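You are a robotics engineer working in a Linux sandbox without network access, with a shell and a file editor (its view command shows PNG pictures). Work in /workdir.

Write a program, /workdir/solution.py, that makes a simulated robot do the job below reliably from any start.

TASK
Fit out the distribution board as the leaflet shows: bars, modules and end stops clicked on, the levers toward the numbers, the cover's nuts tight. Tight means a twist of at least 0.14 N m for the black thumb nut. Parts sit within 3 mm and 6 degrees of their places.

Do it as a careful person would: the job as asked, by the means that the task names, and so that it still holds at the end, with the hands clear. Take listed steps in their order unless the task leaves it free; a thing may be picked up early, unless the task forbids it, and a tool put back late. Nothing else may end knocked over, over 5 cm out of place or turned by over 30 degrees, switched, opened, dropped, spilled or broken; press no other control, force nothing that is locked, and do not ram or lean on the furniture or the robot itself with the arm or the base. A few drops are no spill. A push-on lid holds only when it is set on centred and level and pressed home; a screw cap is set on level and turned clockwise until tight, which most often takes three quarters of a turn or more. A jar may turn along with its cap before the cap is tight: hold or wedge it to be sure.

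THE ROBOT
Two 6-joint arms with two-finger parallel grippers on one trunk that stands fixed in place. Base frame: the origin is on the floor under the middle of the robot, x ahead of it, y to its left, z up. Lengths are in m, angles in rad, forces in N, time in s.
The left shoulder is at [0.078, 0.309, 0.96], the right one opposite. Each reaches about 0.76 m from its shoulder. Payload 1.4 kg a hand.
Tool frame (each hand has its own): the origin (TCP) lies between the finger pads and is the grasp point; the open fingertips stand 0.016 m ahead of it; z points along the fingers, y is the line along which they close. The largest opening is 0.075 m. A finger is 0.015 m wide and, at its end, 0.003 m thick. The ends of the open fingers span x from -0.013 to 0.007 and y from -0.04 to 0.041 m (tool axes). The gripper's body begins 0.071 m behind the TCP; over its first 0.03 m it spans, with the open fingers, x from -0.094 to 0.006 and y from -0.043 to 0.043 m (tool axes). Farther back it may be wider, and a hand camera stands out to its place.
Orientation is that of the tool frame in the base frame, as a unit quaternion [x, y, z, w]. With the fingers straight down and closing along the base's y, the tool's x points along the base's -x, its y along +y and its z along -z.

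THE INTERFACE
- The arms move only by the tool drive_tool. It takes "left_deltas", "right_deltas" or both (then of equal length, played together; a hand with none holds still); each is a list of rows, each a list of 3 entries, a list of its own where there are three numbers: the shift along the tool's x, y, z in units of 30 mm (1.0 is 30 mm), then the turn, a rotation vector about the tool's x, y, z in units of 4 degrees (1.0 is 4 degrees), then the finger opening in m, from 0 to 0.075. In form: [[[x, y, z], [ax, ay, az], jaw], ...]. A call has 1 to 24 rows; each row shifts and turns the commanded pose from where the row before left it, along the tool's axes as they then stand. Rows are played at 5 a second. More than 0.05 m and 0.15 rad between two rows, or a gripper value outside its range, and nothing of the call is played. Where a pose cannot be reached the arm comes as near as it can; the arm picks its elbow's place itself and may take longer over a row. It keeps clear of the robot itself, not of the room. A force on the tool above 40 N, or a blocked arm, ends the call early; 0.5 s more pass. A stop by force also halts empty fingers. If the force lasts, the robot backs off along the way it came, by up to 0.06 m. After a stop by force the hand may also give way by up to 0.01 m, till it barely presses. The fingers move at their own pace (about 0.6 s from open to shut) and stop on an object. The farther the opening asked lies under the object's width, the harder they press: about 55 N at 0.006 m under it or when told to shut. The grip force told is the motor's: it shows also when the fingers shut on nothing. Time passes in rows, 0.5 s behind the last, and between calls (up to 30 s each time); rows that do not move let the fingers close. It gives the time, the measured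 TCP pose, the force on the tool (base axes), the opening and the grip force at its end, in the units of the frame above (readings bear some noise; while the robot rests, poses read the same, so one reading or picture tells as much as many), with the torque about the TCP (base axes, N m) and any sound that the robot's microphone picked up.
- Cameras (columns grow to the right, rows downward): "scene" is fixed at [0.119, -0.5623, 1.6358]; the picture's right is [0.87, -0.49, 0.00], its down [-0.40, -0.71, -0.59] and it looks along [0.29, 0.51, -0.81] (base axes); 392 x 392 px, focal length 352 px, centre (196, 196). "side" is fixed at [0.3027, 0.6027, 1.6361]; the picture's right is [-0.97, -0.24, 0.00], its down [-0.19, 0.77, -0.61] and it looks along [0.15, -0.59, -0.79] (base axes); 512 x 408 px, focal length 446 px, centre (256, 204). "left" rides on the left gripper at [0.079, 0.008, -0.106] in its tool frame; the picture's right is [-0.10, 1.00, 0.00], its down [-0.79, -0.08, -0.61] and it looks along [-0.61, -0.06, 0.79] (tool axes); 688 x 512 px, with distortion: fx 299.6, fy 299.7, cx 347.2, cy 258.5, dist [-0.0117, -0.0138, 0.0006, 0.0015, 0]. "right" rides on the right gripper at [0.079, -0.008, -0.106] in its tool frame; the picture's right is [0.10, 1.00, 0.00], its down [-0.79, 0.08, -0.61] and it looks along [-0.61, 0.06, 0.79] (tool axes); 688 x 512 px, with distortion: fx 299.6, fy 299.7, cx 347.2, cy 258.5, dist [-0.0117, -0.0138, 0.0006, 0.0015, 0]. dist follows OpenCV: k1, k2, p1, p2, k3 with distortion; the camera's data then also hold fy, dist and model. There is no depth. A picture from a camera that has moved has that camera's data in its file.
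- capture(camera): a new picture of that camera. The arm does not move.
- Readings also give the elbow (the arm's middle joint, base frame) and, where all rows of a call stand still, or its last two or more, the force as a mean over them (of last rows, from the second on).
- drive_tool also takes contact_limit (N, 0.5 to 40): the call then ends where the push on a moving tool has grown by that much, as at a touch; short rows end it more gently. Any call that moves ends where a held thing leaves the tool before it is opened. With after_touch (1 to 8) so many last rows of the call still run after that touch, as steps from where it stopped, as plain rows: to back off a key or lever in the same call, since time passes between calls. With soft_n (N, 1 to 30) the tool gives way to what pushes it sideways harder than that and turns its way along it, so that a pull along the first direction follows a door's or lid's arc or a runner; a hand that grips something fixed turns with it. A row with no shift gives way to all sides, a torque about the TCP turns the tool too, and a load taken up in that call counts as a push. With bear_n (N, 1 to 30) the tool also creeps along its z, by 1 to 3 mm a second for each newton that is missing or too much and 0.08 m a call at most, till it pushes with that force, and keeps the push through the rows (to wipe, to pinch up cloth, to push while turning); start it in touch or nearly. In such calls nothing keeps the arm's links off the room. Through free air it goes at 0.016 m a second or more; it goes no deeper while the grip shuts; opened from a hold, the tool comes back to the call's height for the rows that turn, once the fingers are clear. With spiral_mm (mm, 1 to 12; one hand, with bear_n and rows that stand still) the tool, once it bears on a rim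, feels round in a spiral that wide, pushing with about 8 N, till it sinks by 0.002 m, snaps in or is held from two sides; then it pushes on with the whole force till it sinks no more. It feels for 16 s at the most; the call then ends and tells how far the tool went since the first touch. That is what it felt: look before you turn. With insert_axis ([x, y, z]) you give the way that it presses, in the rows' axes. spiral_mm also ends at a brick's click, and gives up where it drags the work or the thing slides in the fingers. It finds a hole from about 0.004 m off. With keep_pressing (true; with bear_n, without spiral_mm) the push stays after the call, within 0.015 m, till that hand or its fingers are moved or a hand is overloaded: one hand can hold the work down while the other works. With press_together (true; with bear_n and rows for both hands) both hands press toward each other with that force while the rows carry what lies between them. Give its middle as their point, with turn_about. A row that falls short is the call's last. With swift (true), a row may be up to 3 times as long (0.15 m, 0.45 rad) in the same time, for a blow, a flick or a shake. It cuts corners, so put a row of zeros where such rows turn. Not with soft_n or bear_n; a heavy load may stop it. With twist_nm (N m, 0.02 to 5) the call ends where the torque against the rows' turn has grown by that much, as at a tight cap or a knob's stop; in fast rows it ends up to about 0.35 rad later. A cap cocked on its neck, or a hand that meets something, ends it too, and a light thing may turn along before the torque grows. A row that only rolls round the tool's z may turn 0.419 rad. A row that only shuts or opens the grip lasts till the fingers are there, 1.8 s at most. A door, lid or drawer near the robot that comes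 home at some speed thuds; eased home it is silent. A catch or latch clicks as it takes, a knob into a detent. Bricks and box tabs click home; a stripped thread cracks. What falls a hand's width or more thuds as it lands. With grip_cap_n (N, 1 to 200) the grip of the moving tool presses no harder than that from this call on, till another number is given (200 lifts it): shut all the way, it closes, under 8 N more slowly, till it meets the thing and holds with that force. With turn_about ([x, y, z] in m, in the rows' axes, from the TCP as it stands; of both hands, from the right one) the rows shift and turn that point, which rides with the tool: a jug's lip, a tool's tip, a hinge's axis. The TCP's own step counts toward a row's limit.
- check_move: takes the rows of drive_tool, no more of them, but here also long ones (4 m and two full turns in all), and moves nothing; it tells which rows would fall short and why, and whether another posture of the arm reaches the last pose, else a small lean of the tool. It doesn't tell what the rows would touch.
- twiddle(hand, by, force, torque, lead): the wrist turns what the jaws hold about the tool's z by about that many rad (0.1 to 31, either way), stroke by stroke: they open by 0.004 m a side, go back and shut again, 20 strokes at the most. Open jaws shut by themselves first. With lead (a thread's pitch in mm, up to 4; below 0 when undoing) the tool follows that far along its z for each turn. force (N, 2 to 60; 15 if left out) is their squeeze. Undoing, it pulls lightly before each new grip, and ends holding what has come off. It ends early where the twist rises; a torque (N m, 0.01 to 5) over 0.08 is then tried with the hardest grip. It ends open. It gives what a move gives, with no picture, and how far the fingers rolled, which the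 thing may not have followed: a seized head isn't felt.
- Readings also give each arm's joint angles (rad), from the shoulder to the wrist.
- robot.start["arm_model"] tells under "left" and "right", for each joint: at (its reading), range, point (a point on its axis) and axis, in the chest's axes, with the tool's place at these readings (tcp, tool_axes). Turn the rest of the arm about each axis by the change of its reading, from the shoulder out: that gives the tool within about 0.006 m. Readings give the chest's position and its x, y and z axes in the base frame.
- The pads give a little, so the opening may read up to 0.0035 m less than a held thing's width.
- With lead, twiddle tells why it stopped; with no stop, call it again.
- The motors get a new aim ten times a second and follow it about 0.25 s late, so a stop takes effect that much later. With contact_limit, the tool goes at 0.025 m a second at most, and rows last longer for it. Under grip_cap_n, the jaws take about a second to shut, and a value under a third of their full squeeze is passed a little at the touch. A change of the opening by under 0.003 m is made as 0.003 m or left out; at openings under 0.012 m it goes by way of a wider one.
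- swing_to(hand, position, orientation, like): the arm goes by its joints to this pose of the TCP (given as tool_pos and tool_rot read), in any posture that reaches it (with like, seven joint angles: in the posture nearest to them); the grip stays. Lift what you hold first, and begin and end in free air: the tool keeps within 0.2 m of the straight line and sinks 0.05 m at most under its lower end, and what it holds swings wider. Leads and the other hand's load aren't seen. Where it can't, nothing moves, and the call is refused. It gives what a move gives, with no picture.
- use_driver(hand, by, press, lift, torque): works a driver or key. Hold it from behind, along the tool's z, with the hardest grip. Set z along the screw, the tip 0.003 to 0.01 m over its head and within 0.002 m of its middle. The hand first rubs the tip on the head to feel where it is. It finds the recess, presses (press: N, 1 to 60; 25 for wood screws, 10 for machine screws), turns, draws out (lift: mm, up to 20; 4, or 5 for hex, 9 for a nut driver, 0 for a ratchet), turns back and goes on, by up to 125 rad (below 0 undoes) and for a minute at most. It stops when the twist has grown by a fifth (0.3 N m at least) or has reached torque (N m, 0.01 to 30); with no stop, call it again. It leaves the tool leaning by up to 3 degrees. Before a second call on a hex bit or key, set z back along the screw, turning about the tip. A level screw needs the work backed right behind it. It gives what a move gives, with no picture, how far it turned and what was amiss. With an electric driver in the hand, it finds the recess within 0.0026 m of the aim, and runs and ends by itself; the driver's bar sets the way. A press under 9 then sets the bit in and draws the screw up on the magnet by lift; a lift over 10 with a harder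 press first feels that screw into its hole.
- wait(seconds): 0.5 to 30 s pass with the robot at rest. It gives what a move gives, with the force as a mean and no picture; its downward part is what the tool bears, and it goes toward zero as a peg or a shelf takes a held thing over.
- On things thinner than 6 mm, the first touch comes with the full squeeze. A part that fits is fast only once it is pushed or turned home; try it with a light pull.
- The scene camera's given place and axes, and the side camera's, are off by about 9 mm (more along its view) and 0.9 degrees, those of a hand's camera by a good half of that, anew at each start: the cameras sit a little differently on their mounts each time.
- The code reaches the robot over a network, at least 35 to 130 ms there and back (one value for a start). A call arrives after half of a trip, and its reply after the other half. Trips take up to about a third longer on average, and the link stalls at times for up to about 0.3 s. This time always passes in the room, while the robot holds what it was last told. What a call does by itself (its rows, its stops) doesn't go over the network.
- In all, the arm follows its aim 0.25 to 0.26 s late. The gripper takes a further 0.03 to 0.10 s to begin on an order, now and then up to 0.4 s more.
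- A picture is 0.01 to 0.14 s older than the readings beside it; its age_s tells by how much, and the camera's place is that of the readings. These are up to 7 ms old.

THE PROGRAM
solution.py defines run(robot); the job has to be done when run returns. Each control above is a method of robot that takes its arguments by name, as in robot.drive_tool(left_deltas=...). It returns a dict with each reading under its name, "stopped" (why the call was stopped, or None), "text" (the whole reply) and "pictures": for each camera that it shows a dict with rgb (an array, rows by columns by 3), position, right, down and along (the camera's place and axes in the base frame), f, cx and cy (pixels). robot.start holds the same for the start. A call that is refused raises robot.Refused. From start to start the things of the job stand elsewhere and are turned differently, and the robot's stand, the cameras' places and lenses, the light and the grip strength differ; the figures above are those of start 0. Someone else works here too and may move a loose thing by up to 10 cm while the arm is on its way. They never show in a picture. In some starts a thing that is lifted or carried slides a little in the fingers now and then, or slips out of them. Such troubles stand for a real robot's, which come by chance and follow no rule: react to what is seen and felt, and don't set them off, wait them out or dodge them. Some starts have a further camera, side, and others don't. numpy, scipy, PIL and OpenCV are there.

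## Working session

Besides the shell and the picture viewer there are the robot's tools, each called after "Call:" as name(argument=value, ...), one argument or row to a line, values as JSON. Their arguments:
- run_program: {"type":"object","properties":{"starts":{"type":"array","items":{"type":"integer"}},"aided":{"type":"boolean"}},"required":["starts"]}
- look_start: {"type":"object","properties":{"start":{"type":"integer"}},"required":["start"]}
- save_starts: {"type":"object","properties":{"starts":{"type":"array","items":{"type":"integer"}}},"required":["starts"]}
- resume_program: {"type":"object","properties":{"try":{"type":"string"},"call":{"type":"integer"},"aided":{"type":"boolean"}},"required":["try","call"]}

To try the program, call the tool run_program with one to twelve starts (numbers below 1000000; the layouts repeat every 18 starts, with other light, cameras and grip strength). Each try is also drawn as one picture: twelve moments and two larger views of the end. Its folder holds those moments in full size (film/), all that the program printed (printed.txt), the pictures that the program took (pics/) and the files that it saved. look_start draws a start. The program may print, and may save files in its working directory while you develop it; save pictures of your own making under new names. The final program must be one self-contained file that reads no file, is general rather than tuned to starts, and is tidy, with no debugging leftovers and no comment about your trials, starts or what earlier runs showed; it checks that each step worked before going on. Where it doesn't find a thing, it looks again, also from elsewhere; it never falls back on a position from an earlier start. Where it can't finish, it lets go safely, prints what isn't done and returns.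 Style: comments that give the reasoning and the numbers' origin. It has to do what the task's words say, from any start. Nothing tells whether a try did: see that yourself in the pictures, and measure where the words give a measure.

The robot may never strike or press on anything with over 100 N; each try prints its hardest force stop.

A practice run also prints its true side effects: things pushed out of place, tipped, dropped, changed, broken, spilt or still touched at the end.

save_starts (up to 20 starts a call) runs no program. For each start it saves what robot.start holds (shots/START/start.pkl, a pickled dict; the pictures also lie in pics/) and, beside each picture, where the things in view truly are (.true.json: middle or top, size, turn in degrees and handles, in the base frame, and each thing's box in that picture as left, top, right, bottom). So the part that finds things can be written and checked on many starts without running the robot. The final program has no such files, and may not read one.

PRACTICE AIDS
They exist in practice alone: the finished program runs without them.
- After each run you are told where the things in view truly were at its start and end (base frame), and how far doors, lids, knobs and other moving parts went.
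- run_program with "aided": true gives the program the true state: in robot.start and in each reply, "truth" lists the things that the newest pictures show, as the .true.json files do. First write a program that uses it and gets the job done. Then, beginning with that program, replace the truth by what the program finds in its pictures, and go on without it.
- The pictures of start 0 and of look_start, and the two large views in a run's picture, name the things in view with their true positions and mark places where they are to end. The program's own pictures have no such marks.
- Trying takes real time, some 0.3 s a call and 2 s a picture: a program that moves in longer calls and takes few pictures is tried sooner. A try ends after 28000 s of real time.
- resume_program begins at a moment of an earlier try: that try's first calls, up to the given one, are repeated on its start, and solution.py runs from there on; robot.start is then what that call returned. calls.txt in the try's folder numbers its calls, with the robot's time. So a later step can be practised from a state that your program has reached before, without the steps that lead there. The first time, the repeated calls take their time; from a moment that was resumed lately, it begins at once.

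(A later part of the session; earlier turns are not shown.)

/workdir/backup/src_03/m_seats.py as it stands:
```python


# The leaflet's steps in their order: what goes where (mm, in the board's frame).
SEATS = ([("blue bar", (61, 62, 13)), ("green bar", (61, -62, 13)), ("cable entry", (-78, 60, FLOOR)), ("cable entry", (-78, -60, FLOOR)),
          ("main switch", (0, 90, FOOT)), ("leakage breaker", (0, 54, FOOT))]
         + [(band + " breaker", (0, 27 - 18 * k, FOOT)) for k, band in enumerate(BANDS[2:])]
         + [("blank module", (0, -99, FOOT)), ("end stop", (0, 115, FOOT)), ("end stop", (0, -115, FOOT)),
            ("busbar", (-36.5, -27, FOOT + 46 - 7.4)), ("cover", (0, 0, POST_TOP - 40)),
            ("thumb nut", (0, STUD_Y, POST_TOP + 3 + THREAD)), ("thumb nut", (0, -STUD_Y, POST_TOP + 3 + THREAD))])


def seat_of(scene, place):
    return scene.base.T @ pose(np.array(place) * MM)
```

```bash
cd /workdir && cat src/o_job.py src/m_seats.py
```

```text
# ---------------------------------------------------------------------------
# The job
# ---------------------------------------------------------------------------
# Joint angles, the same for both arms, from which the hands' cameras see the whole table from several sides.
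SURVEY = np.array([(0.06, 0.34, 1.5, 1.37, 1.42, 0.03), (0.18, 0.58, 1.33, 1.1, 2.0, -1.75), (0.55, 0.41, 1.66, 0.84, 2.26, -1.88),
                   (0.38, 0.45, 1.45, 1.25, 1.6, 0.6), (0.08, 0.72, 1.19, 1.26, 0.9, 1.82), (-0.31, 0.68, 1.44, 0.73, 0.97, 1.93)])
MOST_TROUBLES, MOST_ACTIONS = 8, 30  # for one part


def move_both(scene, q):
    play({arm: [q, q] for arm in scene.arms})


def calibrate_cameras(scene):
    for q in SURVEY:
        move_both(scene, q)
        shots = []
        for jaw in (WIDE_OPEN, 0.04, 0.012):
            for arm in scene.arms:
                arm.jaw = jaw
            play({arm: [q] * 3 for arm in scene.arms})
            shots.append([(arm.picture(), arm.width) for arm in scene.arms])
        with contextlib.suppress(Trouble):
            for arm, own in zip(scene.arms, zip(*shots)):
                calibrate_camera(arm, own)
            return
    raise Trouble("the hands' cameras do not show the fingers")


def survey(scene, vary=0.0):
    """Look over the whole table and find every loose thing. With `vary` (rad) it looks from other places."""
    views = []
    for q in SURVEY + vary * np.random.default_rng().uniform(-1, 1, SURVEY.shape):
        move_both(scene, q)
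        views.append([scene.view(arm) for arm in scene.arms])
    move_both(scene, HOME)
    views = [view for k in (0, 3, 4, 2, 5, 1) for view in views[k]]  # those that show the base best come first
    first = not scene.fixtures
    if first:
        scene.calibrate(views)
    for view in views:
        scene.anchor(view)
    if first:
        scene.find_fixtures(views)
    scene.find_things(views, tumbled=not first)
    if DEBUG: print('SURVEY', *['%s %s %s%.2f' % (t.kind.name, t.middle(), '' if t.flat else 'PROPPED ', t.score) for t in scene.things if not t.fitted], 'missing %s' % [k for k in KINDS if scene.missing(KINDS[k])], sep='\n  ')


def choose(scene, kind, seat):
    """The loose thing of a kind for a seat: the one in hand, else the leftmost for a seat on the left."""
    loose = [thing for thing in scene.things if thing.kind is kind and not thing.fitted]
    side = 1 if seat[1, 3] > scene.base.T[1, 3] else -1
    return max(loose, key=lambda thing: side * thing.middle()[1] + any(arm.held is thing for arm in scene.arms), default=None)


def advance(scene, thing, seat, doubt, park=False, away_from=None):
    """Do the next step that brings a thing nearer to its seat or, to park it, to a free place. Gives that step's verb."""
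    if DEBUG: save_state('a%d' % scene.arms[0].robot.n, scene, scene.arms[0].robot)
    planner = Planner(scene, thing, doubt, away_from=away_from)
    steps, cost = planner.plan(seat, park)
    if not steps and not np.isfinite(planner.starts()[0]).any():
        steps = [step for step in [planner.drag()] if step]
        blocker = not steps and not park and blocker_of(scene, thing)
        if blocker:
            put_aside(scene, blocker, doubt, thing)
            return "clear"
    if not steps:
        raise Trouble("there is no way to bring the %s to its seat" % thing.kind.name)
    if DEBUG: print('PLAN', thing.kind.name, show_steps(steps), '%.1f' % cost, 't=%.0f call %d cpu %.0f' % (scene.arms[0].robot.t, scene.arms[0].robot.n, time.process_time()))
    ACTIONS[steps[0].verb](scene, thing, *steps)
    return steps[0].verb


def put_aside(scene, thing, doubt, away_from=None):
    seat = seat_of(scene, dict(SEATS)[thing.kind.name])
    for _ in range(6):
        if advance(scene, thing, seat, doubt, True, away_from) == "set down" and thing.flat:
            return
    raise Trouble("the %s cannot be put aside" % thing.kind.name)


def in_the_way(scene, wanted):
    """A thing other than the wanted one that is in a hand or lies in the base; or None."""
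    held = [arm.held for arm in scene.arms if arm.held]
    strays = [thing for thing in scene.things if not thing.fitted and thing.shape is not COVER and overlap(thing, scene.base) > 0.5]
    return next((thing for thing in held or strays if thing is not wanted), None)


def recover(scene):
    """After a trouble: forget what has been dropped and get the hands clear."""
    for arm in scene.arms:
        if arm.has_lost():
            scene.things.remove(arm.held)
            arm.held = None
    for arm in scene.arms:
        with contextlib.suppress(Trouble):
            if height_of(arm.bodies()) < 0.08:
                rise(scene, arm)


def install(scene, kind, seat):
    """Bring one part to its seat, whatever happens on the way. Gives whether it is there."""
    thing, troubles, surveys = None, 0, 0
    for _ in range(MOST_ACTIONS):
        try:
            thing, doubt = thing if thing and thing.fitted else choose(scene, kind, seat), min(0.3 * troubles, 1.0)
            stray = in_the_way(scene, thing)
            if thing and thing.fitted:
                if thing.shape is NUT:
                    tighten(scene, thing, doubt)
                return True
            if stray:
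                put_aside(scene, stray, doubt)
            elif thing:
                advance(scene, thing, seat, doubt)
            else:
                for arm in scene.arms:
                    go_home(scene, arm)
                survey(scene, min(0.08 * surveys, 0.16))
                surveys += 1
        except Trouble as trouble:
            print("%s: %s" % (kind.name, trouble))
            troubles += 1
            recover(scene)
            if troubles % 3 == 0 and not any(arm.held for arm in scene.arms):  # perhaps things are not as believed
                scene.things = [known for known in scene.things if known.fitted]
        if troubles > MOST_TROUBLES or surveys > 4:
            break
    return False


def begin(scene):
    """Get to know the cameras, the arms and the table. Gives whether that worked."""
    for attempt in range(4):
        try:
            calibrate_cameras(scene)
            survey(scene, min(0.08 * attempt, 0.16))
            return True
        except Trouble as trouble:
            print("looking round: %s" % trouble)
    return False


def leave(scene):
    """Put down whatever is still in a hand, and take the hands away."""
    for arm in scene.arms:
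        for doubt in (0.0, 0.5, 1.0):
            try:
                if arm.held:
                    put_aside(scene, arm.held, doubt)
                go_home(scene, arm)
            except Trouble as trouble:
                print("leaving: %s" % trouble)
                recover(scene)
        if arm.held:  # no set-down could be planned: lower it until it touches
            with contextlib.suppress(Trouble):
                arm.follow(arm.line(shifted(arm.tool(), -(height_of(arm.bodies()) + 3 * MM) * Z), 8 * MM), False, contact_limit=12)
                let_go(arm, JAW_ROOM)
                rise(scene, arm)


def run(robot):
    scene, to_do = Scene(robot), list(SEATS)
    if begin(scene):
        while to_do and install(scene, KINDS[to_do[0][0]], seat_of(scene, to_do[0][1])):
            to_do.pop(0)
    leave(scene)
    print("Not done: %s." % ", ".join(name for name, _ in to_do) if to_do else "The board is fitted out and closed.")


# The leaflet's steps in their order: what goes where (mm, in the board's frame).
SEATS = ([("blue bar", (61, 62, 14)), ("green bar", (61, -62, 14)), ("cable entry", (-78, 60, FLOOR)), ("cable entry", (-78, -60, FLOOR)),
          ("main switch", (0, 90, FOOT)), ("leakage breaker", (0, 54, FOOT))]
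         + [(band + " breaker", (0, 27 - 18 * k, FOOT)) for k, band in enumerate(BANDS[2:])]
         + [("blank module", (0, -99, FOOT)), ("end stop", (0, 115, FOOT)), ("end stop", (0, -115, FOOT)),
            ("busbar", (-36.5, -27, FOOT + 46 - 7.4)), ("cover", (0, 0, POST_TOP - 40)),
            ("thumb nut", (0, STUD_Y, POST_TOP + 3 + THREAD)), ("thumb nut", (0, -STUD_Y, POST_TOP + 3 + THREAD))])


def seat_of(scene, place):
    return scene.base.T @ pose(np.array(place) * MM)
```

```bash
cd /workdir && cat src/g_arm.py src/j_routes.py src/k_grasps.py
```

```text
# ---------------------------------------------------------------------------
# Moving an arm
# ---------------------------------------------------------------------------
ROW_SHIFT, ROW_TURN, ROWS_PER_CALL = 0.045, 0.135, 24  # a tenth under the limits of a row
WIDE_OPEN = 0.075
STIFFNESS = np.array([80.0, 80, 80, 10, 10, 10])  # N m/rad; fits the force readings against command minus angle


class Trouble(Exception):
    """A step did not go as planned; the caller looks again and retries."""


def camera_pose(picture):
    U, _, V = np.linalg.svd(np.column_stack([picture["right"], picture["down"], picture["along"]]))
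    return pose(picture["position"], U @ V)


class Lag:
    """How far the joints stop short of their commands, learnt at each move by a Kalman filter.

    The lag is a bias from the weight (6), friction against the way each joint turns (6), and a wander of the
    commanded point by about a millimetre that fades within some rows (3).
    """

    WANDER = 1.3 * MM
    USUAL = np.array([0, -5, 0, 0, 0, 0, 2.5, 15.5, 9, 9, 7, 5, 0, 0, 0]) * 1e-3
    SPREAD = np.concatenate([np.array([1.5, 5, 5, 4, 2, 2]) * 1e-3, 0.3 * USUAL[6:12], [WANDER] * 3])

    def __init__(self, side):
        self.side = side
        self.x = self.USUAL.copy()
        self.P = np.diag(self.SPREAD ** 2)

    def effects(self, q, way):
        J = jacobian(self.side, q)
        return np.hstack([np.eye(6), np.diag(way), np.linalg.solve(J.T @ J + 1e-4 * np.eye(6), J.T)[:, :3]])

    def command(self, q, step):
        """The command that ends a step at q. A joint that hardly turns is left in the middle of its friction."""
        return q + self.effects(q, np.clip(step / 2e-3, -1, 1)) @ self.x

    def fade(self, rows, travel):
        keep = 0.9 ** (rows + 1)
        self.x[12:] *= keep
        self.P[12:] *= keep
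        self.P[:, 12:] *= keep
        self.P[12:, 12:] += np.eye(3) * (1 - keep ** 2) * self.WANDER ** 2
        self.P[:6, :6] += np.diag(np.array([1, 25, 25, 16, 4, 1]) * 1e-6 * (0.01 + min(travel, 1.0)))

    def learn(self, q, command, step, last_step):
        """Only joints that turned, or that stick beyond their friction, tell anything; a brisk stop tells less."""
        off = command - self.command(q, np.zeros(6))
        use = (step * np.sign(off) > 2.5e-3) | (np.abs(off) > self.x[6:12])
        H = self.effects(q, np.sign(off))[use]
        S = H @ self.P @ H.T + np.diag(2e-3 ** 2 + (0.15 * last_step[use]) ** 2)
        miss = (command - q)[use] - H @ self.x
        if miss @ np.linalg.solve(S, miss) < 60:  # else something was in the way
            gain = self.P @ H.T @ np.linalg.inv(S)
            self.x = np.clip(self.x + gain @ miss, self.USUAL - 3 * self.SPREAD, self.USUAL + 3 * self.SPREAD)
            self.P -= gain @ H @ self.P


class Arm:
    def __init__(self, robot, name, calibration):
        self.robot, self.name, self.calibration = robot, name, calibration
        self.side = 1 if name == "left" else -1
        self.held, self.grip = None, None  # the thing in the hand, and its pose in the tool frame
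        self.first_grip, self.grip_doubt = None, 0.0  # that pose as first known, and within how many mm or degrees
        self.most_shown = 0.0  # the largest share of the thing that the hand's camera has seen
        self.holding, self.closed = 0.0, 0.0  # its width, and the reading when the jaws had shut on it
        self.read(robot.start)
        self.mount = inv(forward(self.side, self.q)) @ camera_pose(robot.start["pictures"][name])
        self.aim = forward(self.side, self.q)  # the commanded pose, which the rows start from
        self.jaw = WIDE_OPEN
        self.command = self.q.copy()
        self.adrift = False  # the commanded pose is only guessed
        self.lag = Lag(self.side)
        self.other = None
        self.heard = ""  # the sounds during its moves

    def read(self, reply):
        """The joint angles are told to about 1 mrad and the TCP to 0.1 mm: use both."""
        T = pose(reply[self.name + "_tool_pos"], Rotation.from_quat(reply[self.name + "_tool_rot"]).as_matrix())
        q = np.delete(reply[self.name + "_joint angles"], 2)
        weight = np.array([10.0, 10, 10, 1, 1, 1])
        J = jacobian(self.side, q) * weight[:, None]
        miss = twist_between(forward(self.side, q), T) * weight
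        self.q = q + np.linalg.solve(J.T @ J + 0.3 * np.eye(6), J.T @ miss)
        self.width = reply[self.name + "_gripper_width"]
        self.force = np.array(reply[self.name + "_contact_force"])
        self.torque = np.array(reply[self.name + "_ft_torque"])
        self.carry()

    def tool(self):
        return self.calibration.tool(self.side, self.q)

    def carry(self):
        if self.held:
            self.held.T = self.tool() @ self.grip

    def has_lost(self):
        return self.held is not None and self.width < self.closed - 2.5 * MM

    def lose_track(self):
        """A stop, or a routine of the robot's own, has moved the commanded pose to about where the tool is."""
        self.command, self.aim, self.adrift = self.q, forward(self.side, self.q), True

    def regain_track(self):
        """Rows are relative, but a swing sets the commanded pose outright. If it is refused, a later one will do."""
        T = forward(self.side, self.command)
        with contextlib.suppress(self.robot.Refused):
            self.read(self.robot.swing_to(hand=self.name, position=T[:3, 3].tolist(), like=np.insert(self.q, 2, 0).tolist(),
                                          orientation=Rotation.from_matrix(T[:3, :3]).as_quat().tolist()))
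            self.aim, self.adrift = T, False

    def bodies(self, T=None, jaw=None):
        """The hand, the forearm and what is held, with the tool at T."""
        T = self.tool() if T is None else T
        held = [Body(self.held.shape, T @ self.grip)] if self.held else []
        return hand_at(self.side, T, self.width if jaw is None else jaw) + links_at(self.side, T) + held

    def set_jaw(self, opening, **options):
        self.jaw = min(opening, WIDE_OPEN)
        self.lag.fade(1, 0)
        return play({self: [self.command]}, **options)

    def rows(self, commands, jaw):
        rows = []
        for q in commands:
            T = forward(self.side, q)
            step = inv(self.aim) @ T
            rows.append([(step[:3, 3] / 0.03).tolist(), (rotvec(step[:3, :3]) / (4 * DEG)).tolist(), float(jaw)])
            self.aim, self.command = T, q
        return rows

    def lead(self, path):
        """Commands that make the joints themselves follow a path of angles."""
        return [self.lag.command(q, q - before) for before, q in zip([self.q] + path, path)]

    def follow(self, path, free=True, **options):
        """Go along a path. Only a move that ends in free air tells the lag."""
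        before = self.q
        self.lag.fade(len(path) - 1, np.abs(path[-1] - before).max())
        reply = play({self: self.lead(path)}, **options)
        if free and not self.adrift:
            self.lag.learn(self.q, self.command, self.q - before, path[-1] - ([before] + path)[-2])
        return reply

    def push(self, q, force, point):
        """How much farther than q to command each joint so that a point of the tool, held up, pushes with this force."""
        q = q + self.calibration.zeros(self.side)
        return jacobian(self.side, q).T @ np.concatenate([force, cross(forward(self.side, q)[:3, :3] @ point, force)]) / STIFFNESS

    def motors(self, T):
        q, room = self.calibration.motors(self.side, T)
        if room < 0.005:
            raise Trouble("the %s arm cannot reach there" % self.name)
        return q

    def line(self, T, step, start=None):
        """Joint angles along the straight line from where the tool is to the pose T, a step (m) apart."""
        start = self.tool() if start is None else start
        way = twist_between(start, T)
        count = max(1, math.ceil(max(norm(way[:3]), 0.2 * norm(way[3:])) / step))
        return [self.motors(blend(start, T, (k + 1) / count)) for k in range(count)]

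    def nudge(self, T, point, height=0.3):
        """Joint angles a small step nearer to T. The place of one point of the tool counts most, and the sticky
        second and fifth joints are spared where the others can do it with a slight tilt."""
        tool = self.tool()
        J = jacobian(self.side, self.q + self.calibration.zeros(self.side))
        J[:3] -= skew(tool[:3, :3] @ point) @ J[3:]
        want = np.concatenate([apply(T, point) - apply(tool, point), twist_between(tool, T)[3:]])
        weight = np.array([1, 1, height, 0.05, 0.05, 0.05]) ** 2
        step = np.linalg.solve(J.T * weight @ J + np.diag([0, 0.15, 0.02, 0, 0.045, 0]) ** 2, J.T * weight @ want)
        return self.q + step * (1, 1, 0.75, 0.8, 1, 1)  # the third and fourth overshoot when they break loose

    def settle(self, T, tolerance, point=PAD, tries=5, height=0.3):
        """Nudge until a point of the tool is within the tolerance of its goal; a miss in height counts only in part."""
        miss = np.inf
        for attempt in range(tries + 1):
            tool, before = self.tool(), miss
            miss = max(norm((apply(T, point) - apply(tool, point)) * (1, 1, height)), 0.04 * norm(twist_between(tool, T)[3:]))
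            if DEBUG and (attempt == tries and miss > tolerance or DEBUG > 1): print('   settle', attempt, (apply(tool, point) - apply(T, point)) / MM, 'miss %.1f' % (miss / MM), 'room %.2f' % self.calibration.motors(self.side, T)[1], self.force)
            if miss < tolerance or attempt == tries or min(miss, before) > 6 * MM and attempt:  # the last: it is blocked
                return miss
            self.follow(self.line(T, 5 * MM) if miss > 4 * MM else [self.nudge(T, point, height)])

    def within_limits(self, commands):
        """The commands with further ones between them where a step would be too long for a row."""
        result, last, T = [], self.command, self.aim
        for q in commands:
            q = np.clip(q, np.maximum(LOWEST, (-9, -9, FOREARM_BEND + 0.03, -9, -9, -9)) + 0.005, HIGHEST - 0.005)
            count = 1
            while True:
                between = last + np.outer(np.arange(1, count + 1) / count, q - last)
                stack = [T] + list(forward(self.side, between))
                steps = np.array([twist_between(a, b) for a, b in zip(stack, stack[1:])])
                if np.linalg.norm(steps[:, :3], axis=1).max() < ROW_SHIFT and np.linalg.norm(steps[:, 3:], axis=1).max() < ROW_TURN:
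                    break
                count += 1
            result += list(between)
            last, T = q, stack[-1]
        return result

    def picture(self):
        return self.robot.capture(camera=self.name)["pictures"][self.name]


def play(commands, **options):
    """Send lists of joint commands, one for each row, to one arm or both at once; gives the last reply.

    A stop is a trouble unless the options ask for one.
    """
    commands = {arm: arm.within_limits(qs) for arm, qs in commands.items()}
    length, first = max(len(qs) for qs in commands.values()), next(iter(commands))
    calls = -(-length // ROWS_PER_CALL)
    for k in range(calls):
        part = range(k * length // calls, (k + 1) * length // calls)
        rows = {arm.name + "_deltas": arm.rows([qs[min(i, len(qs) - 1)] for i in part], arm.jaw)
                for arm, qs in commands.items()}
        if DEBUG: q_before = {arm: arm.q for arm in commands}
        try:
            reply = first.robot.drive_tool(**rows, **options)
        except first.robot.Refused as reason:
            for arm in commands:
                arm.lose_track()
            raise Trouble("a move was refused: %s" % reason) from None
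        first.read(reply)
        first.other.read(reply)
        if DEBUG: record_move(commands, part, q_before, reply)
        first.heard += reply.get("heard") or ""
        for arm in commands:
            if reply["stopped"] or any(key.startswith(arm.name) and "out of reach" in key for key in reply):
                arm.lose_track()
            if arm.has_lost():
                raise Trouble("the %s has slipped from the %s hand" % (arm.held.kind.name, arm.name))
        if reply["stopped"] and not options:
            raise Trouble("the %s arm was stopped: %s" % (first.name, reply["stopped"]))
        if reply["stopped"]:
            break
    return reply


# ---------------------------------------------------------------------------
# Getting from one pose to another without touching anything
# ---------------------------------------------------------------------------
def height_of(bodies):
    """How far the lowest corner of some bodies is above the table."""
    return min((body.shape.corners @ body.T[2, :3]).min() + body.T[2, 3] for body in bodies) - TABLE_Z


def gap(bodies, obstacles, enough=0.03):
    return min(height_of(bodies), clearance(bodies, obstacles, enough))


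def raised(arm, T, rise):
    """The pose so much higher. Where the arm is too short or too cramped for that, the hand leans as it rises."""
    pads, height = apply(T, PAD), height_of(arm.bodies(T)) + rise
    axis = unit(cross(pads - shoulder(arm.side), Z))
    for lean in (0, 3, -3, 6, -6, 10, -10, 15, -15, 22, -22):
        leant = twisted(T, np.concatenate([rise * Z, axis * lean * DEG]), pads)
        leant = shifted(leant, max(0.0, height - height_of(arm.bodies(leant))) * Z)
        if arm.calibration.motors(arm.side, leant)[1] > 0.06:
            return leant
    raise Trouble("the %s arm cannot rise there" % arm.name)


def above(arm, T, obstacles, clear=0.014):
    """The nearest pose over T in which hand and load are clear of everything."""
    rises = np.arange(0.02, 0.13, 0.01)
    return raised(arm, T, next((rise for rise in rises if gap(arm.bodies(shifted(T, rise * Z), arm.jaw), obstacles) > clear), 0.13))


def swing(arm, a, b):
    """Joint angles on the way from a to b, a row apart, beginning and ending gently."""
    stack = forward(arm.side, a + np.outer(np.linspace(0, 1, 9), b - a))
    steps = np.array([twist_between(p, q) for p, q in zip(stack, stack[1:])])
    rows = 8 * max(np.linalg.norm(steps[:, :3], axis=1).max() / ROW_SHIFT, np.linalg.norm(steps[:, 3:], axis=1).max() / ROW_TURN)
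    pace = np.concatenate([[0.5], np.ones(max(0, math.ceil(rows - 0.9))), [0.5]])
    return list(a + np.outer(np.cumsum(pace) / pace.sum(), b - a))


def route(arm, goal, obstacles, margin=0.012):
    """Joint angles for a way to the pose: up, across and down. It crosses higher than the tallest part (76 mm), so
    that a thing which somebody has moved is not hit either."""
    start, jaw = arm.tool(), max(arm.width, arm.jaw)
    least = min(gap(arm.bodies(T, jaw), obstacles, margin) for T in (start, goal)) - 2 * MM

    def free(path, growth):
        """The gap may be as small as at the two ends, but has to grow with the distance from them."""
        for T in (arm.calibration.tool(arm.side, q) for a, b in zip(path, path[1:]) for q in ((a + b) / 2, b)):
            away = min(norm(T[:3, 3] - end[:3, 3]) for end in (start, goal))
            if gap(arm.bodies(T, jaw), obstacles, margin) < min(margin, least + growth * away):
                return False
        return True

    path = swing(arm, arm.q, arm.motors(goal))
    if len(path) <= 2 and free([arm.q] + path, 0):
        return path
    rng = np.random.default_rng(0)
    # If need be, the hand first backs off along its fingers, swings by a detour, or passes closer to things.
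    for growth, detour, back, height in itertools.product((0.2, 0), (0, 0.15, 0.15, 0.3, 0.3, 0.45), (0, 0.04), (0.09, 0.12, 0.16, 0.21)):
        with contextlib.suppress(Trouble):
            ends = start @ pose(-back * Z), goal
            over = [raised(arm, T, height - low) if (low := height_of(arm.bodies(T))) < height else T for T in ends]
            up = [arm.q] + arm.line(ends[0], 0.02) * (back > 0) + arm.line(over[0], 0.02, ends[0]) * (over[0] is not ends[0])
            down = [arm.motors(over[1])] + arm.line(goal, 0.02, over[1]) * (over[1] is not goal)
            a, b = up[-1], down[0]
            via = np.clip((a + b) / 2 + detour * rng.normal(size=6) * (1, 1, 1, 1, 0.5, 0), LOWEST + 0.3, HIGHEST - 0.3)
            across = swing(arm, a, via) + swing(arm, via, b) if detour else swing(arm, a, b)
            if free([a] + across, growth) and free(up, 0) and free(down, 0):
                return up[1:] + across + down[1:]
    raise Trouble("no free way for the %s arm" % arm.name)


# ---------------------------------------------------------------------------
# Ways to hold each kind of thing
# ---------------------------------------------------------------------------
def grips_of(kind):
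    """Pairs of faces to grip: the axis across them, their distance, and where the pads may go, with a cost (mm)."""
    half = kind.shape.high[1] / MM
    if kind.shape.high[2] > 0.065:  # a module: by its nose, by a shoulder, or by its flanks
        offsets = (-3, 0, 3) if half < 10 else (-9, 0, 9)
        return [(X, 45, [((0, y, 58), abs(y) * 0.01) for y in offsets]),
                (Z, 46, [((x, y, 23), 0.3) for x in (-36, 36) for y in offsets[::2]]),
                (Y, 2 * half, [((x, 0, z), 0.2) for x, z in ((0, 55), (-28, 33), (28, 33))])]
    if kind.shape is STOP:
        return [(X, 48, [((0, y, z), y * y * 0.01) for y in (-5, -3, 0, 3, 5) for z in (22, 30)]),
                (Z, 35, [((0, y, 22.5), 0.2 + y * y * 0.01) for y in (-5, -3, 3, 5)]), (Y, 10, [((0, 0, 28), 0.1)])]
    if kind.shape is ENTRY:
        return [(X, 14, [((0, y, 14), abs(y) * 0.02) for y in (-7, 0, 7)]), (Y, 32, [((0, 0, 14), 0.3)]), (Z, 22, [((0, 0, 11), 0.3)])]
    if kind.shape is NUT:
        return [(rz(a * DEG) @ X, 22, [((0, 0, 10), 0.0), ((0, 0, 11.5), 0.1)]) for a in range(0, 180, 15)]
    if kind.shape is BUSBAR:
        return [(X, 6, [((0, y, 18), abs(y) * 0.01) for y in (-40, 0, 40)]),
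                (Y, 17.6, [((x, y, z), 0.4 + abs(y) * 0.01) for x in (-5, 5) for y in (-40, 0, 40) for z in (19.5, 21.5)]),
                (Z, 20.4, [((x, y, 10.2), 0.4) for x in (-5, 5) for y in (-40, -35, 0, 35, 40)]),
                (Z, 12.4, [((x, y, 6.2), 0.5) for x in (-5, 5) for y in (-58, -22, -18, 18, 22, 58)])]
    if kind.shape is COVER:
        return [(X, 6.2, [((x, y, z), abs(y) * 0.02 + (z - 53) * 0.05) for x in (-56.3, 56.3) for y in (-15, 0, 15) for z in (53, 56)])]
    return [(X, 12, [((0, y, z), abs(y) * 0.01 + (z - 11) * 0.03) for y in (-24, -12, 0, 12, 24) for z in (11, 14)]),
            (Z, 22, [((x, y, 11), 0.1) for x in (-3, 3) for y in (-30, 0, 30)])]


class Grasps:
    """All grasps of a kind, as poses of the tool in the thing's frame: the hand swivels about the jaws' axis."""

    known = {}

    def __init__(self, kind, from_below):
        found, thing = [], [Body(kind.shape, np.eye(4))]
        for axis, width, places in grips_of(kind):
            first = -Z if abs(axis[2]) < 0.5 else -Y
            for angle in np.arange(-170, 181, 10) * DEG:
                along = rot(axis * angle) @ first
                for place, cost in places if along[2] < 0.5 or from_below and along[2] > 0.7 else ():
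                    for y in (axis, -axis):
                        T = pose(np.array(place) * MM, frame(y, along)) @ pose(-PAD)
                        if clearance(hand_at(1, T, (width + 5) * MM), thing, 3 * MM) > 1.5 * MM:
                            found.append((T, width * MM, cost))
        self.T, self.width, self.cost = map(np.array, zip(*found))

    @classmethod
    def of(cls, kind, from_below):
        key = tuple(kind.shape.high[:2]) + (kind.shape.high[2] > 0.065, from_below)
        if key not in cls.known:
            cls.known[key] = cls(kind, from_below)
        return cls.known[key]
```

```bash
cd /workdir && cat src/l_plan.py
```

```text
# ---------------------------------------------------------------------------
# Planning a thing's way to its seat. A thing may lie on its side, or where
# only one arm reaches, so it may have to be set down or handed over on the way.
# ---------------------------------------------------------------------------
JAW_ROOM = 12 * MM  # how much wider than the thing the jaws are when they come and go
TIGHT_ROOM = 5 * MM  # the same in the board and wherever else there is little space
AMPLE_ROOM = 20 * MM  # and where there is plenty: far out, the hand comes down up to 5 mm off
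SET_DOWN_COST, HAND_OVER_COST = 1.0, 1.2
MOST_DROP = 5 * MM
MEETING = np.array([0.38, 0.0, TABLE_Z + 0.2])  # where the hands meet: high enough to clear the board with either

# One move of a plan: what to do with which arm, the thing's pose then, the tool's pose in the thing's frame,
# the thing's width between the jaws, how much wider these are when open, and how they lean until they shut.
Step = namedtuple("Step", "verb arm T grasp width room lean")


def hand_spheres(tools, widths):
    """A few balls (centres, radii) round each of a stack of hands, for a quick test of two hands against each other."""
    finger = np.array([(0, 3, 10, 5), (-7, 4, -3, 11), (-12, 6, -20, 17), (-20, 10, -40, 24)])
    body = [(x, y, -75, 36) for x in (-20, -70) for y in (-20, 20)] + [(-44, 0, -130, 45), (-44, 0, -185, 50), (85, 0, -120, 38)]
    balls = np.vstack([finger, finger * (1, -1, 1, 1), body]) * MM
    centres = balls[:, :3] + widths[:, None, None] / 2 * np.outer([1] * 4 + [-1] * 4 + [0] * len(body), Y)
    return np.einsum("nij,nkj->nki", tools[:, :3, :3], centres) + tools[:, None, :3, 3], balls[:, 3]


def lacking_height(hand):
    """How much higher a hand has to be for its fingertips and its body to stay above the table."""
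    return max(0.0, 0.8 * MM - height_of(hand), 4 * MM - height_of(hand[2:]))


def leaning(angle):
    """A turn of the tool about its pads, toward one of the fingers."""
    return pose(PAD, rx(angle)) @ pose(-PAD)


class Planner:
    """Shortest chains over holds (an arm with a grasp). Reach is tested for all at once, room only where it matters."""

    def __init__(self, scene, thing, doubt=0.0, without=(), away_from=None):
        self.scene, self.thing, self.arms, self.away_from = scene, thing, scene.arms, away_from
        self.obstacles = [other for other in scene.others(thing) if other not in without]
        self.holder = next((arm for arm in self.arms if arm.held is thing), None)
        grasps = Grasps.of(thing.kind, not self.holder and bool(thing.T[2, 2] < -0.5))
        self.G, self.width, cost = grasps.T, grasps.width, grasps.cost
        if self.holder:
            self.G, self.width = np.vstack([self.G, [inv(self.holder.grip)]]), np.append(self.width, self.holder.holding)
            cost = np.append(cost, 0.0)
        self.count = len(self.G)
        # After a failure some noise in the costs makes the next plan differ from the last.
        self.cost = np.tile(cost, 2) + doubt * np.random.default_rng().random(2 * self.count)
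        if self.holder:
            self.cost[[self.count - 1, -1]] = np.inf

    def arm(self, hold):
        return self.arms[hold // self.count]

    def hand(self, hold, T, room=0.0, back=0.0):
        g = hold % self.count
        return hand_at(self.arm(hold).side, T @ self.G[g] @ pose(-back * Z), min(self.width[g] + room, WIDE_OPEN))

    def reach(self, T, care, way_out, chosen=None, lean=0.0):
        """The cost of each hold with the thing at each of a stack of poses. The hand has to get away by `way_out`
        too: straight up, or if that is negative back along its fingers. A tilted hand and a nearly straight elbow
        make for less exact work, which counts by `care`."""
        chosen = np.arange(self.count) if chosen is None else chosen
        tools = T[None] @ (self.G[chosen, None] @ leaning(lean))
        away = tools.copy()
        away[..., :3, 3] += way_out * (Z if way_out > 0 else tools[..., :3, 2])
        costs = np.full((2, self.count, len(T)), np.inf, np.float32)
        for cost, arm in zip(costs, self.arms):
            room = np.minimum(*(arm.calibration.rough_motors(arm.side, poses_)[1] for poses_ in (tools, away)))
            tilt = np.arccos(np.clip(-tools[..., 2, 2], -1, 1))
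            cost[chosen] = np.where(room > 0.1, care * tilt ** 2 + (4 + 14 * care) * np.maximum(0, 0.45 - room) ** 2, np.inf)
            if way_out < 0:  # each wrist stays on its own side, and above the things on the table
                wrist = tools[..., :3, 3] + tools[..., :3, :3] @ WRIST
                cost[chosen] += np.where((arm.side * (wrist[..., 1] - MEETING[1]) > 0.06) & (wrist[..., 2] > MEETING[2]), 0, np.inf)
        return costs.reshape(2 * self.count, len(T))

    def crowding(self, hold, hand, least):
        """A cost for the hand's nearness to other things; infinite under the least gap."""
        if lacking_height(hand) or gap(links_at(self.arm(hold).side, hand[2].T), self.obstacles, 6 * MM) < 5 * MM:
            return np.inf
        free = clearance(hand, self.obstacles, 10 * MM)
        return np.inf if free < least else 0.5 * (1 - free / (10 * MM)) ** 2

    def access(self, hold, T, lean=0.0):
        """A cost for getting the open jaws round the thing, and how much room they can have."""
        g, side = hold % self.count, self.arm(hold).side
        tool = T @ self.G[g] @ leaning(lean)
        ways = [(JAW_ROOM, 2 if self.thing.flat else 0.8, 0.1 + abs(lean)), (TIGHT_ROOM, 0.8, 0.6 + abs(lean))]
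        if self.thing.flat:  # jaws that lean leave less of a gap as seen from above, so they need the room most
            ways.insert(0, (AMPLE_ROOM, 2 if lean else 7, 0.0))
        # The arm is soft, so a fingertip that meets the base's floor some millimetres early just rests there.
        for rise, (room, least, extra) in itertools.product((0,) if self.thing.flat else (1, 3), ways):
            hand = hand_at(side, shifted(tool, rise * MM * Z), self.width[g] + room)
            if not lean or clearance(hand, [Body(self.thing.shape, T)], 2 * MM) > min(least, 2) * MM / 2:
                cost = self.crowding(hold, hand, least * MM)
                if cost < np.inf:
                    return cost + extra + 0.4 * rise + 3 * self.hidden(hold, shifted(tool, 0.025 * Z), T) ** 2, room
        return np.inf, 0.0

    def hidden(self, hold, tool, T):
        """The share of the thing that others hide from the hand's camera."""
        camera, points = (tool @ self.arm(hold).mount)[:3, 3], self.thing.shape.points
        rays = apply(T, points[::max(1, len(points) // 20)]) - camera
        reach = np.linalg.norm(rays, axis=1)
        near = [other for other in self.obstacles if norm(other.middle() - camera) < other.shape.radius + reach.max()]
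        return np.mean(cast(near, camera, rays / reach[:, None], TABLE)[0] < reach - 5 * MM)

    def starts(self):
        """The cost of taking the thing from where it lies with each hold, and the manner: the lean and the jaws' room.

        The cover lies beyond the reach of an upright hand, but its thin rib lines up with leaning jaws as they shut.
        A thing that is propped up does not need jaws that slant just as it does, either.
        """
        if self.holder:
            return np.where(np.arange(2 * self.count) == (self.arms.index(self.holder) + 1) * self.count - 1, 0.0, np.inf), None
        thing = self.thing
        most = 35 if thing.shape is COVER else 0 if thing.flat else 10
        leans = np.arange(-most, most + 1, 5) * DEG
        cost = self.cost[:, None] + np.hstack([self.reach(thing.T[None], 0.3, 0.04, lean=lean) + abs(lean) for lean in leans])
        room = np.zeros(cost.shape)
        for hold, k in zip(*np.nonzero(np.isfinite(cost))):
            extra, room[hold, k] = self.access(hold, thing.T, leans[k])
            cost[hold, k] += extra
        return cost.min(1), [(leans[k], room[hold, k]) for hold, k in enumerate(cost.argmin(1))]

    def finishes(self, seat):
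        """The cost of fitting the thing with each hold, and which of its like poses that is for.

        The bars' holders are so far off that a bar may have to lean a little until it is pressed on.
        """
        leans = (0, 4, -4, 8, -8) if self.thing.kind.name.endswith(" bar") else (0,)
        targets = np.array([seat @ turn @ pose(R=ry(lean * DEG)) for turn in self.thing.kind.same for lean in leans])
        cost = self.reach(targets, 1.2, 0.04) + np.tile(np.square(leans) / 25, len(self.thing.kind.same))
        if self.thing.shape is NUT:  # there has to be room to turn it
            cost += np.max([self.reach(targets @ pose(R=rz(angle * DEG)), 1.2, 0.01) for angle in (-30, 30)], 0)
        cost[cost > cost.min(1, keepdims=True) + 1] = np.inf
        for hold, k in zip(*np.nonzero(np.isfinite(cost))):
            # The jaws' pads give by a millimetre, so a finger that laps onto a neighbour's face would catch on it.
            least = (0.3 if hold % self.count == self.count - 1 and self.holder else 1.5) * MM
            cost[hold, k] += self.crowding(hold, self.hand(hold, targets[k], -2 * MM), least) / 2
            if np.isfinite(cost[hold, k]):
                cost[hold, k] += self.crowding(hold, self.hand(hold, targets[k], TIGHT_ROOM), least - 1 * MM) / 2
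        return cost.min(1), targets[cost.argmin(1)]

    def free_places(self):
        """Spots on the bare table that suit the left arm, the right arm or both, each with its distance to the nearest thing."""
        scene = self.scene
        low, high = scene.table_low + 0.04, np.minimum(scene.table_high - 0.04, (0.2, 0.5))
        spots = np.mgrid[low[0]:high[0]:0.015, low[1]:high[1]:0.015].reshape(2, -1).T
        spots = apply(scene.base.T, np.column_stack([spots, np.zeros(len(spots))]))
        outlines = [footprint(body) for body in self.obstacles]
        free = np.array([min(-cv2.pointPolygonTest(outline, (x, y), True) for outline in outlines) for x, y, _ in spots])
        left, right = (np.linalg.norm((spots - shoulder(side))[:, :2], axis=1) for side in (1, -1))
        usable, places = (free > 0.025) & (np.minimum(left, right) < 0.56), []
        if self.away_from:
            usable &= np.linalg.norm(spots - self.away_from.middle(), axis=1) > 0.22
        for distance in (np.maximum(left, right), left, right) * 8:
            if usable.any():
                k = np.where(usable, np.minimum(free, 0.07) - 0.4 * np.maximum(0, distance - 0.42), -1).argmax()
                places.append((spots[k], free[k]))
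                usable &= np.linalg.norm(spots - spots[k], axis=1) > 0.04
        return places

    def set_downs(self):
        """Poses on the table, the cost of each hold at each, and how far the thing would drop because the fingertips
        meet the table first. Such a hold cannot take it up again."""
        kind, places, targets = self.thing.kind, self.free_places(), [None]
        costs, drops = [np.full((2 * self.count, 1), np.inf, np.float32)], [np.zeros((2 * self.count, 1), np.float32)]
        yaws = turns(2, np.arange(0, 360, 30) * DEG)
        for rest in kind.rests[kind.shape is BUSBAR:]:  # the busbar cannot stand on its pins
            drop = np.float32([lacking_height(self.hand(g, shifted(rest, TABLE_Z * Z), JAW_ROOM)) for g in range(self.count)])
            above, drop = np.nonzero(drop < MOST_DROP)[0], np.tile(drop, 2)[:, None]
            for spot, free in places if len(above) else ():
                stack = poses(spot, yaws) @ rest
                stack = stack[[clearance([Body(kind.shape, T)], self.obstacles, 0.012) >= 0.012 for T in stack]]
                targets += list(stack)
                costs.append(self.reach(stack, 0.3, 0.04, above) + np.float32(3 * max(0, 0.07 - free)) + drop / MOST_DROP)
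                drops.append(drop.repeat(len(stack), 1))
        return targets, np.hstack(costs), np.hstack(drops)

    def hand_overs(self):
        """For each pair of a left and a right grasp, the cost of holding the thing with both, and its pose then."""
        targets = poses(MEETING, Rotation.random(400, random_state=0).as_matrix()) @ pose(-self.thing.shape.middle)
        left, right = np.split(np.hstack([self.reach(part, 0.1, -0.04) for part in np.split(targets, 8)]), 2)
        centres, radii = hand_spheres(self.G, self.width + JAW_ROOM / 2)
        costs, best = np.full((self.count, self.count), np.inf, np.float32), np.zeros((self.count, self.count), int)
        for g in range(self.count):
            free = (cdist(centres[g], centres.reshape(-1, 3)).reshape(len(radii), self.count, -1) - radii).min(2)
            free = (free - radii[:, None]).min(0)
            both = left[g] + right[free > 0]
            costs[g, free > 0] = both.min(1) + 0.3 * np.maximum(0, 1 - free[free > 0] / 0.015)
            best[g, free > 0] = both.argmin(1)
        return costs, best, targets

    def hands_fit(self, a, b):
        """Whether each of two hands can come and go along its fingers while the other holds the thing."""
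        here = np.eye(4)
        return all(clearance(self.hand(moving, here, JAW_ROOM, back), self.hand(still, here), 5 * MM) > 4 * MM
                   and clearance(self.hand(moving, here, JAW_ROOM, back), [Body(self.thing.shape, here)], 3 * MM) > 2 * MM
                   for moving, still in ((a, b), (b, a)) for back in (0, 0.015, 0.035))

    def step(self, verb, hold, T, lean=0.0, room=JAW_ROOM):
        return Step(verb, self.arm(hold), T, self.G[hold % self.count], self.width[hold % self.count], room, lean)

    def plan(self, seat, park=False):
        """The cheapest steps to the seat and their cost. To park the thing, they begin by setting it down."""
        (start, manners), n = self.starts(), self.count
        finish, seats = self.finishes(seat)
        if not (np.isfinite(start).any() and np.isfinite(finish).any()):
            return [], np.inf
        first = [] if self.holder else ["pick"]
        hold = (start + finish).argmin()
        if start[hold] + finish[hold] < start.min() + finish.min() + SET_DOWN_COST and not park:
            return [self.step(verb, hold, self.thing.T, *manners[hold]) for verb in first] + [self.step("fit", hold, seats[hold])], (start + finish)[hold]
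        places, on_table, drops = self.set_downs()
        pairs, best, meetings = self.hand_overs()
        checked = set()
        for _ in range(600):
            # Costs after 0, 1, 2 and 3 changes of hold, with the way each was reached.
            levels, ways = [start], []
            for level in range(3):
                have = np.nonzero(np.isfinite(levels[-1]))[0]
                if not len(have) or (level == 2 and np.isfinite(levels[2] + finish).any()):
                    break
                put = levels[-1][have, None] + on_table[have]
                taken = np.where(drops > 0, np.float32(np.inf), on_table) + put.min(0) + np.float32(SET_DOWN_COST)
                given = np.vstack([pairs + levels[-1][n:], pairs.T + levels[-1][:n]]) + np.float32(HAND_OVER_COST)
                if park and level == 0:
                    given[:] = np.inf
                place, giver = taken.argmin(1), given.argmin(1) + n * (np.arange(2 * n) < n)
                by_table = taken.min(1) <= given.min(1)
                ways.append((np.where(by_table, have[put.argmin(0)][place], giver), np.where(by_table, place, -1)))
                levels.append(np.minimum(taken.min(1), given.min(1)) + self.cost)
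            totals = np.array(levels) + finish
            totals[:int(park)] = np.inf
            level, hold = np.unravel_index(totals.argmin(), totals.shape)
            total, steps, sound = totals[level, hold], [self.step("fit", hold, seats[hold])], True
            if not np.isfinite(total):
                break
            for before, place in ways[:level][::-1]:
                before, place = before[hold], place[hold]
                if place >= 0:
                    steps = [self.step("set down", before, places[place]), self.step("pick", hold, places[place])] + steps
                    for key in {(before, place), (hold, place)} - checked:
                        checked.add(key)
                        T = shifted(places[place], 1.01 * drops[key] * Z)
                        extra = self.crowding(key[0], self.hand(key[0], T, JAW_ROOM), 5 * MM)
                        on_table[key] += extra
                        sound &= extra < 0.05
                else:
                    pair = min(before, hold), max(before, hold) - n
                    steps = [self.step("offer", before, meetings[best[pair]]), self.step("take", hold, meetings[best[pair]])] + steps
                    if not self.hands_fit(before, hold):
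                        pairs[pair], sound = np.inf, False
                hold = before
            if sound:
                return [self.step(verb, hold, self.thing.T, *manners[hold]) for verb in first] + steps, total
        return [], np.inf

    def slides(self):
        """Level shifts along which the thing meets nothing and stays on the table."""
        thing, scene, shifts = self.thing, self.scene, []
        lifted = Body(thing.shape, shifted(thing.T, (not thing.flat) * 2 * MM * Z))
        least = min(5 * MM, clearance([lifted], self.obstacles) - 0.5 * MM)
        for angle in np.arange(0, 360, 15) * DEG + heading(scene.base.T):
            for length in (0.01, *np.arange(0.02, 0.22, 0.02)):
                moved = Body(thing.shape, shifted(lifted.T, length * rz(angle) @ X))
                inside = [(apply(inv(scene.base.T), body.middle())[:2] - scene.table_low).min() for body in (thing, moved)]
                if clearance([moved], self.obstacles) < least or inside[1] < min(inside[0], 0.04):
                    break
                shifts.append(length * rz(angle) @ X)
        return shifts

    def finger_presses(self, arm, out):
        """Poses of the shut hand with a fingertip on the thing's top, the best first. Rolled on its side, the hand
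        can tilt farthest and so reach farthest."""
        thing, found = self.thing, []
        top = thing.middle() + Z * (1 - cast([thing], thing.middle() + Z, -Z[None], TABLE)[0][0])
        ring = [7 * MM * rz(a) @ X - 1 * MM * Z for a in np.arange(6)]
        points = [top] + [top - d * out for d in (0.008, 0.016, 0.024) if thing.shape.depth(apply(inv(thing.T), top - d * out + ring)).max() < 0]
        tips = np.vstack([apply(finger.T, finger.shape.corners) for finger in fingers_at(FINGERS, np.eye(4), 0)])
        tips = tips[tips[:, 2] > 0.016]
        for swerve, tilt, roll in itertools.product(range(-30, 31, 15), range(0, 71, 5), range(-90, 91, 45)):
            R = rz(math.atan2(out[1], out[0]) + swerve * DEG) @ ry(-tilt * DEG) @ rz(math.pi + roll * DEG) @ DOWN
            lowest = tips[tips @ R[2] < (tips @ R[2]).min() + 0.1 * MM].mean(0)
            for point in points:
                T = pose(point - R @ lowest, R)
                room = arm.calibration.rough_motors(arm.side, T)[1]
                if room > 0.1:
                    found.append((0.3 * (tilt * DEG) ** 2 + 4 * max(0, 0.45 - room) ** 2 + 10 * norm(point - top), T))
        return [T for _, T in sorted(found, key=lambda entry: entry[0])]

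    def drag(self):
        """A step that draws the thing, with a fingertip pressed on its top, to where a hand can take it, or failing
        that a good way nearer; or None."""
        thing = self.thing
        arm = min(self.arms, key=lambda arm: norm(thing.middle() - shoulder(arm.side)))
        out = (thing.middle() - shoulder(arm.side)) * (1, 1, 0)
        shifts = self.slides() if apply(thing.T, thing.shape.corners)[:, 2].max() < TABLE_Z + 0.04 else []  # else it would tip
        above = [g for g in range(self.count) if not lacking_height(self.hand(g, thing.T, JAW_ROOM))]
        if not (shifts and above):
            return None

        def free(T):
            hand = hand_at(arm.side, T, 0) + links_at(arm.side, T)
            return (arm.calibration.rough_motors(arm.side, T)[1] > 0.1 and gap(hand[2:], self.obstacles, 7 * MM) > 6 * MM
                    and clearance(hand[:2], self.obstacles, 4 * MM) > 3 * MM)

        presses = list(itertools.islice(filter(free, self.finger_presses(arm, unit(out))), 40))
        ends = np.array([shifted(thing.T, shift) for shift in shifts])
        picks = self.cost[:, None] + self.reach(ends, 0.3, 0.04, np.array(above))
        options = []
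        for shift, end, cost in zip(shifts, ends, picks.T):
            holds = [hold for hold in np.argsort(cost)[:10 if thing.flat else 60] if np.isfinite(cost[hold])]
            worth = min((cost[hold] + self.access(hold, end)[0] for hold in holds), default=np.inf)
            if worth < np.inf or norm(out + shift) < norm(out) - 0.03 and norm(out) > 0.56:
                options.append((min(worth, 10 * norm(out + shift)) + 3 * norm(shift), shift, end))
        for _, shift, end in sorted(options, key=lambda entry: entry[0]):
            for T in presses:
                if all(free(shifted(T, share * shift)) for share in np.arange(1, 0, -0.02 / norm(shift))):
                    return Step("drag", arm, end, inv(thing.T) @ T, 0.0, 0.0, 0.0)
        return None


def blocker_of(scene, thing):
    """The loose thing that most keeps the hands from another, which they can neither take nor drag; or None."""
    side = 1 if thing.middle()[1] > 0 else -1
    way = thing.middle() + 0.07 * unit((shoulder(side) - thing.middle()) * (1, 1, 0))
    near = [other for other in scene.things if other is not thing and not other.fitted and other.shape is not COVER
            and norm(other.middle() - way) < 0.17]
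    near.sort(key=lambda other: norm(other.middle() - way))
    for without in [[other] for other in near] + [near[:count] for count in range(2, len(near) + 1)]:
        planner = Planner(scene, thing, without=without)
        if np.isfinite(planner.starts()[0]).any() or planner.drag():
            return min(without, key=lambda other: norm(other.middle() - shoulder(side)))
    return None
```

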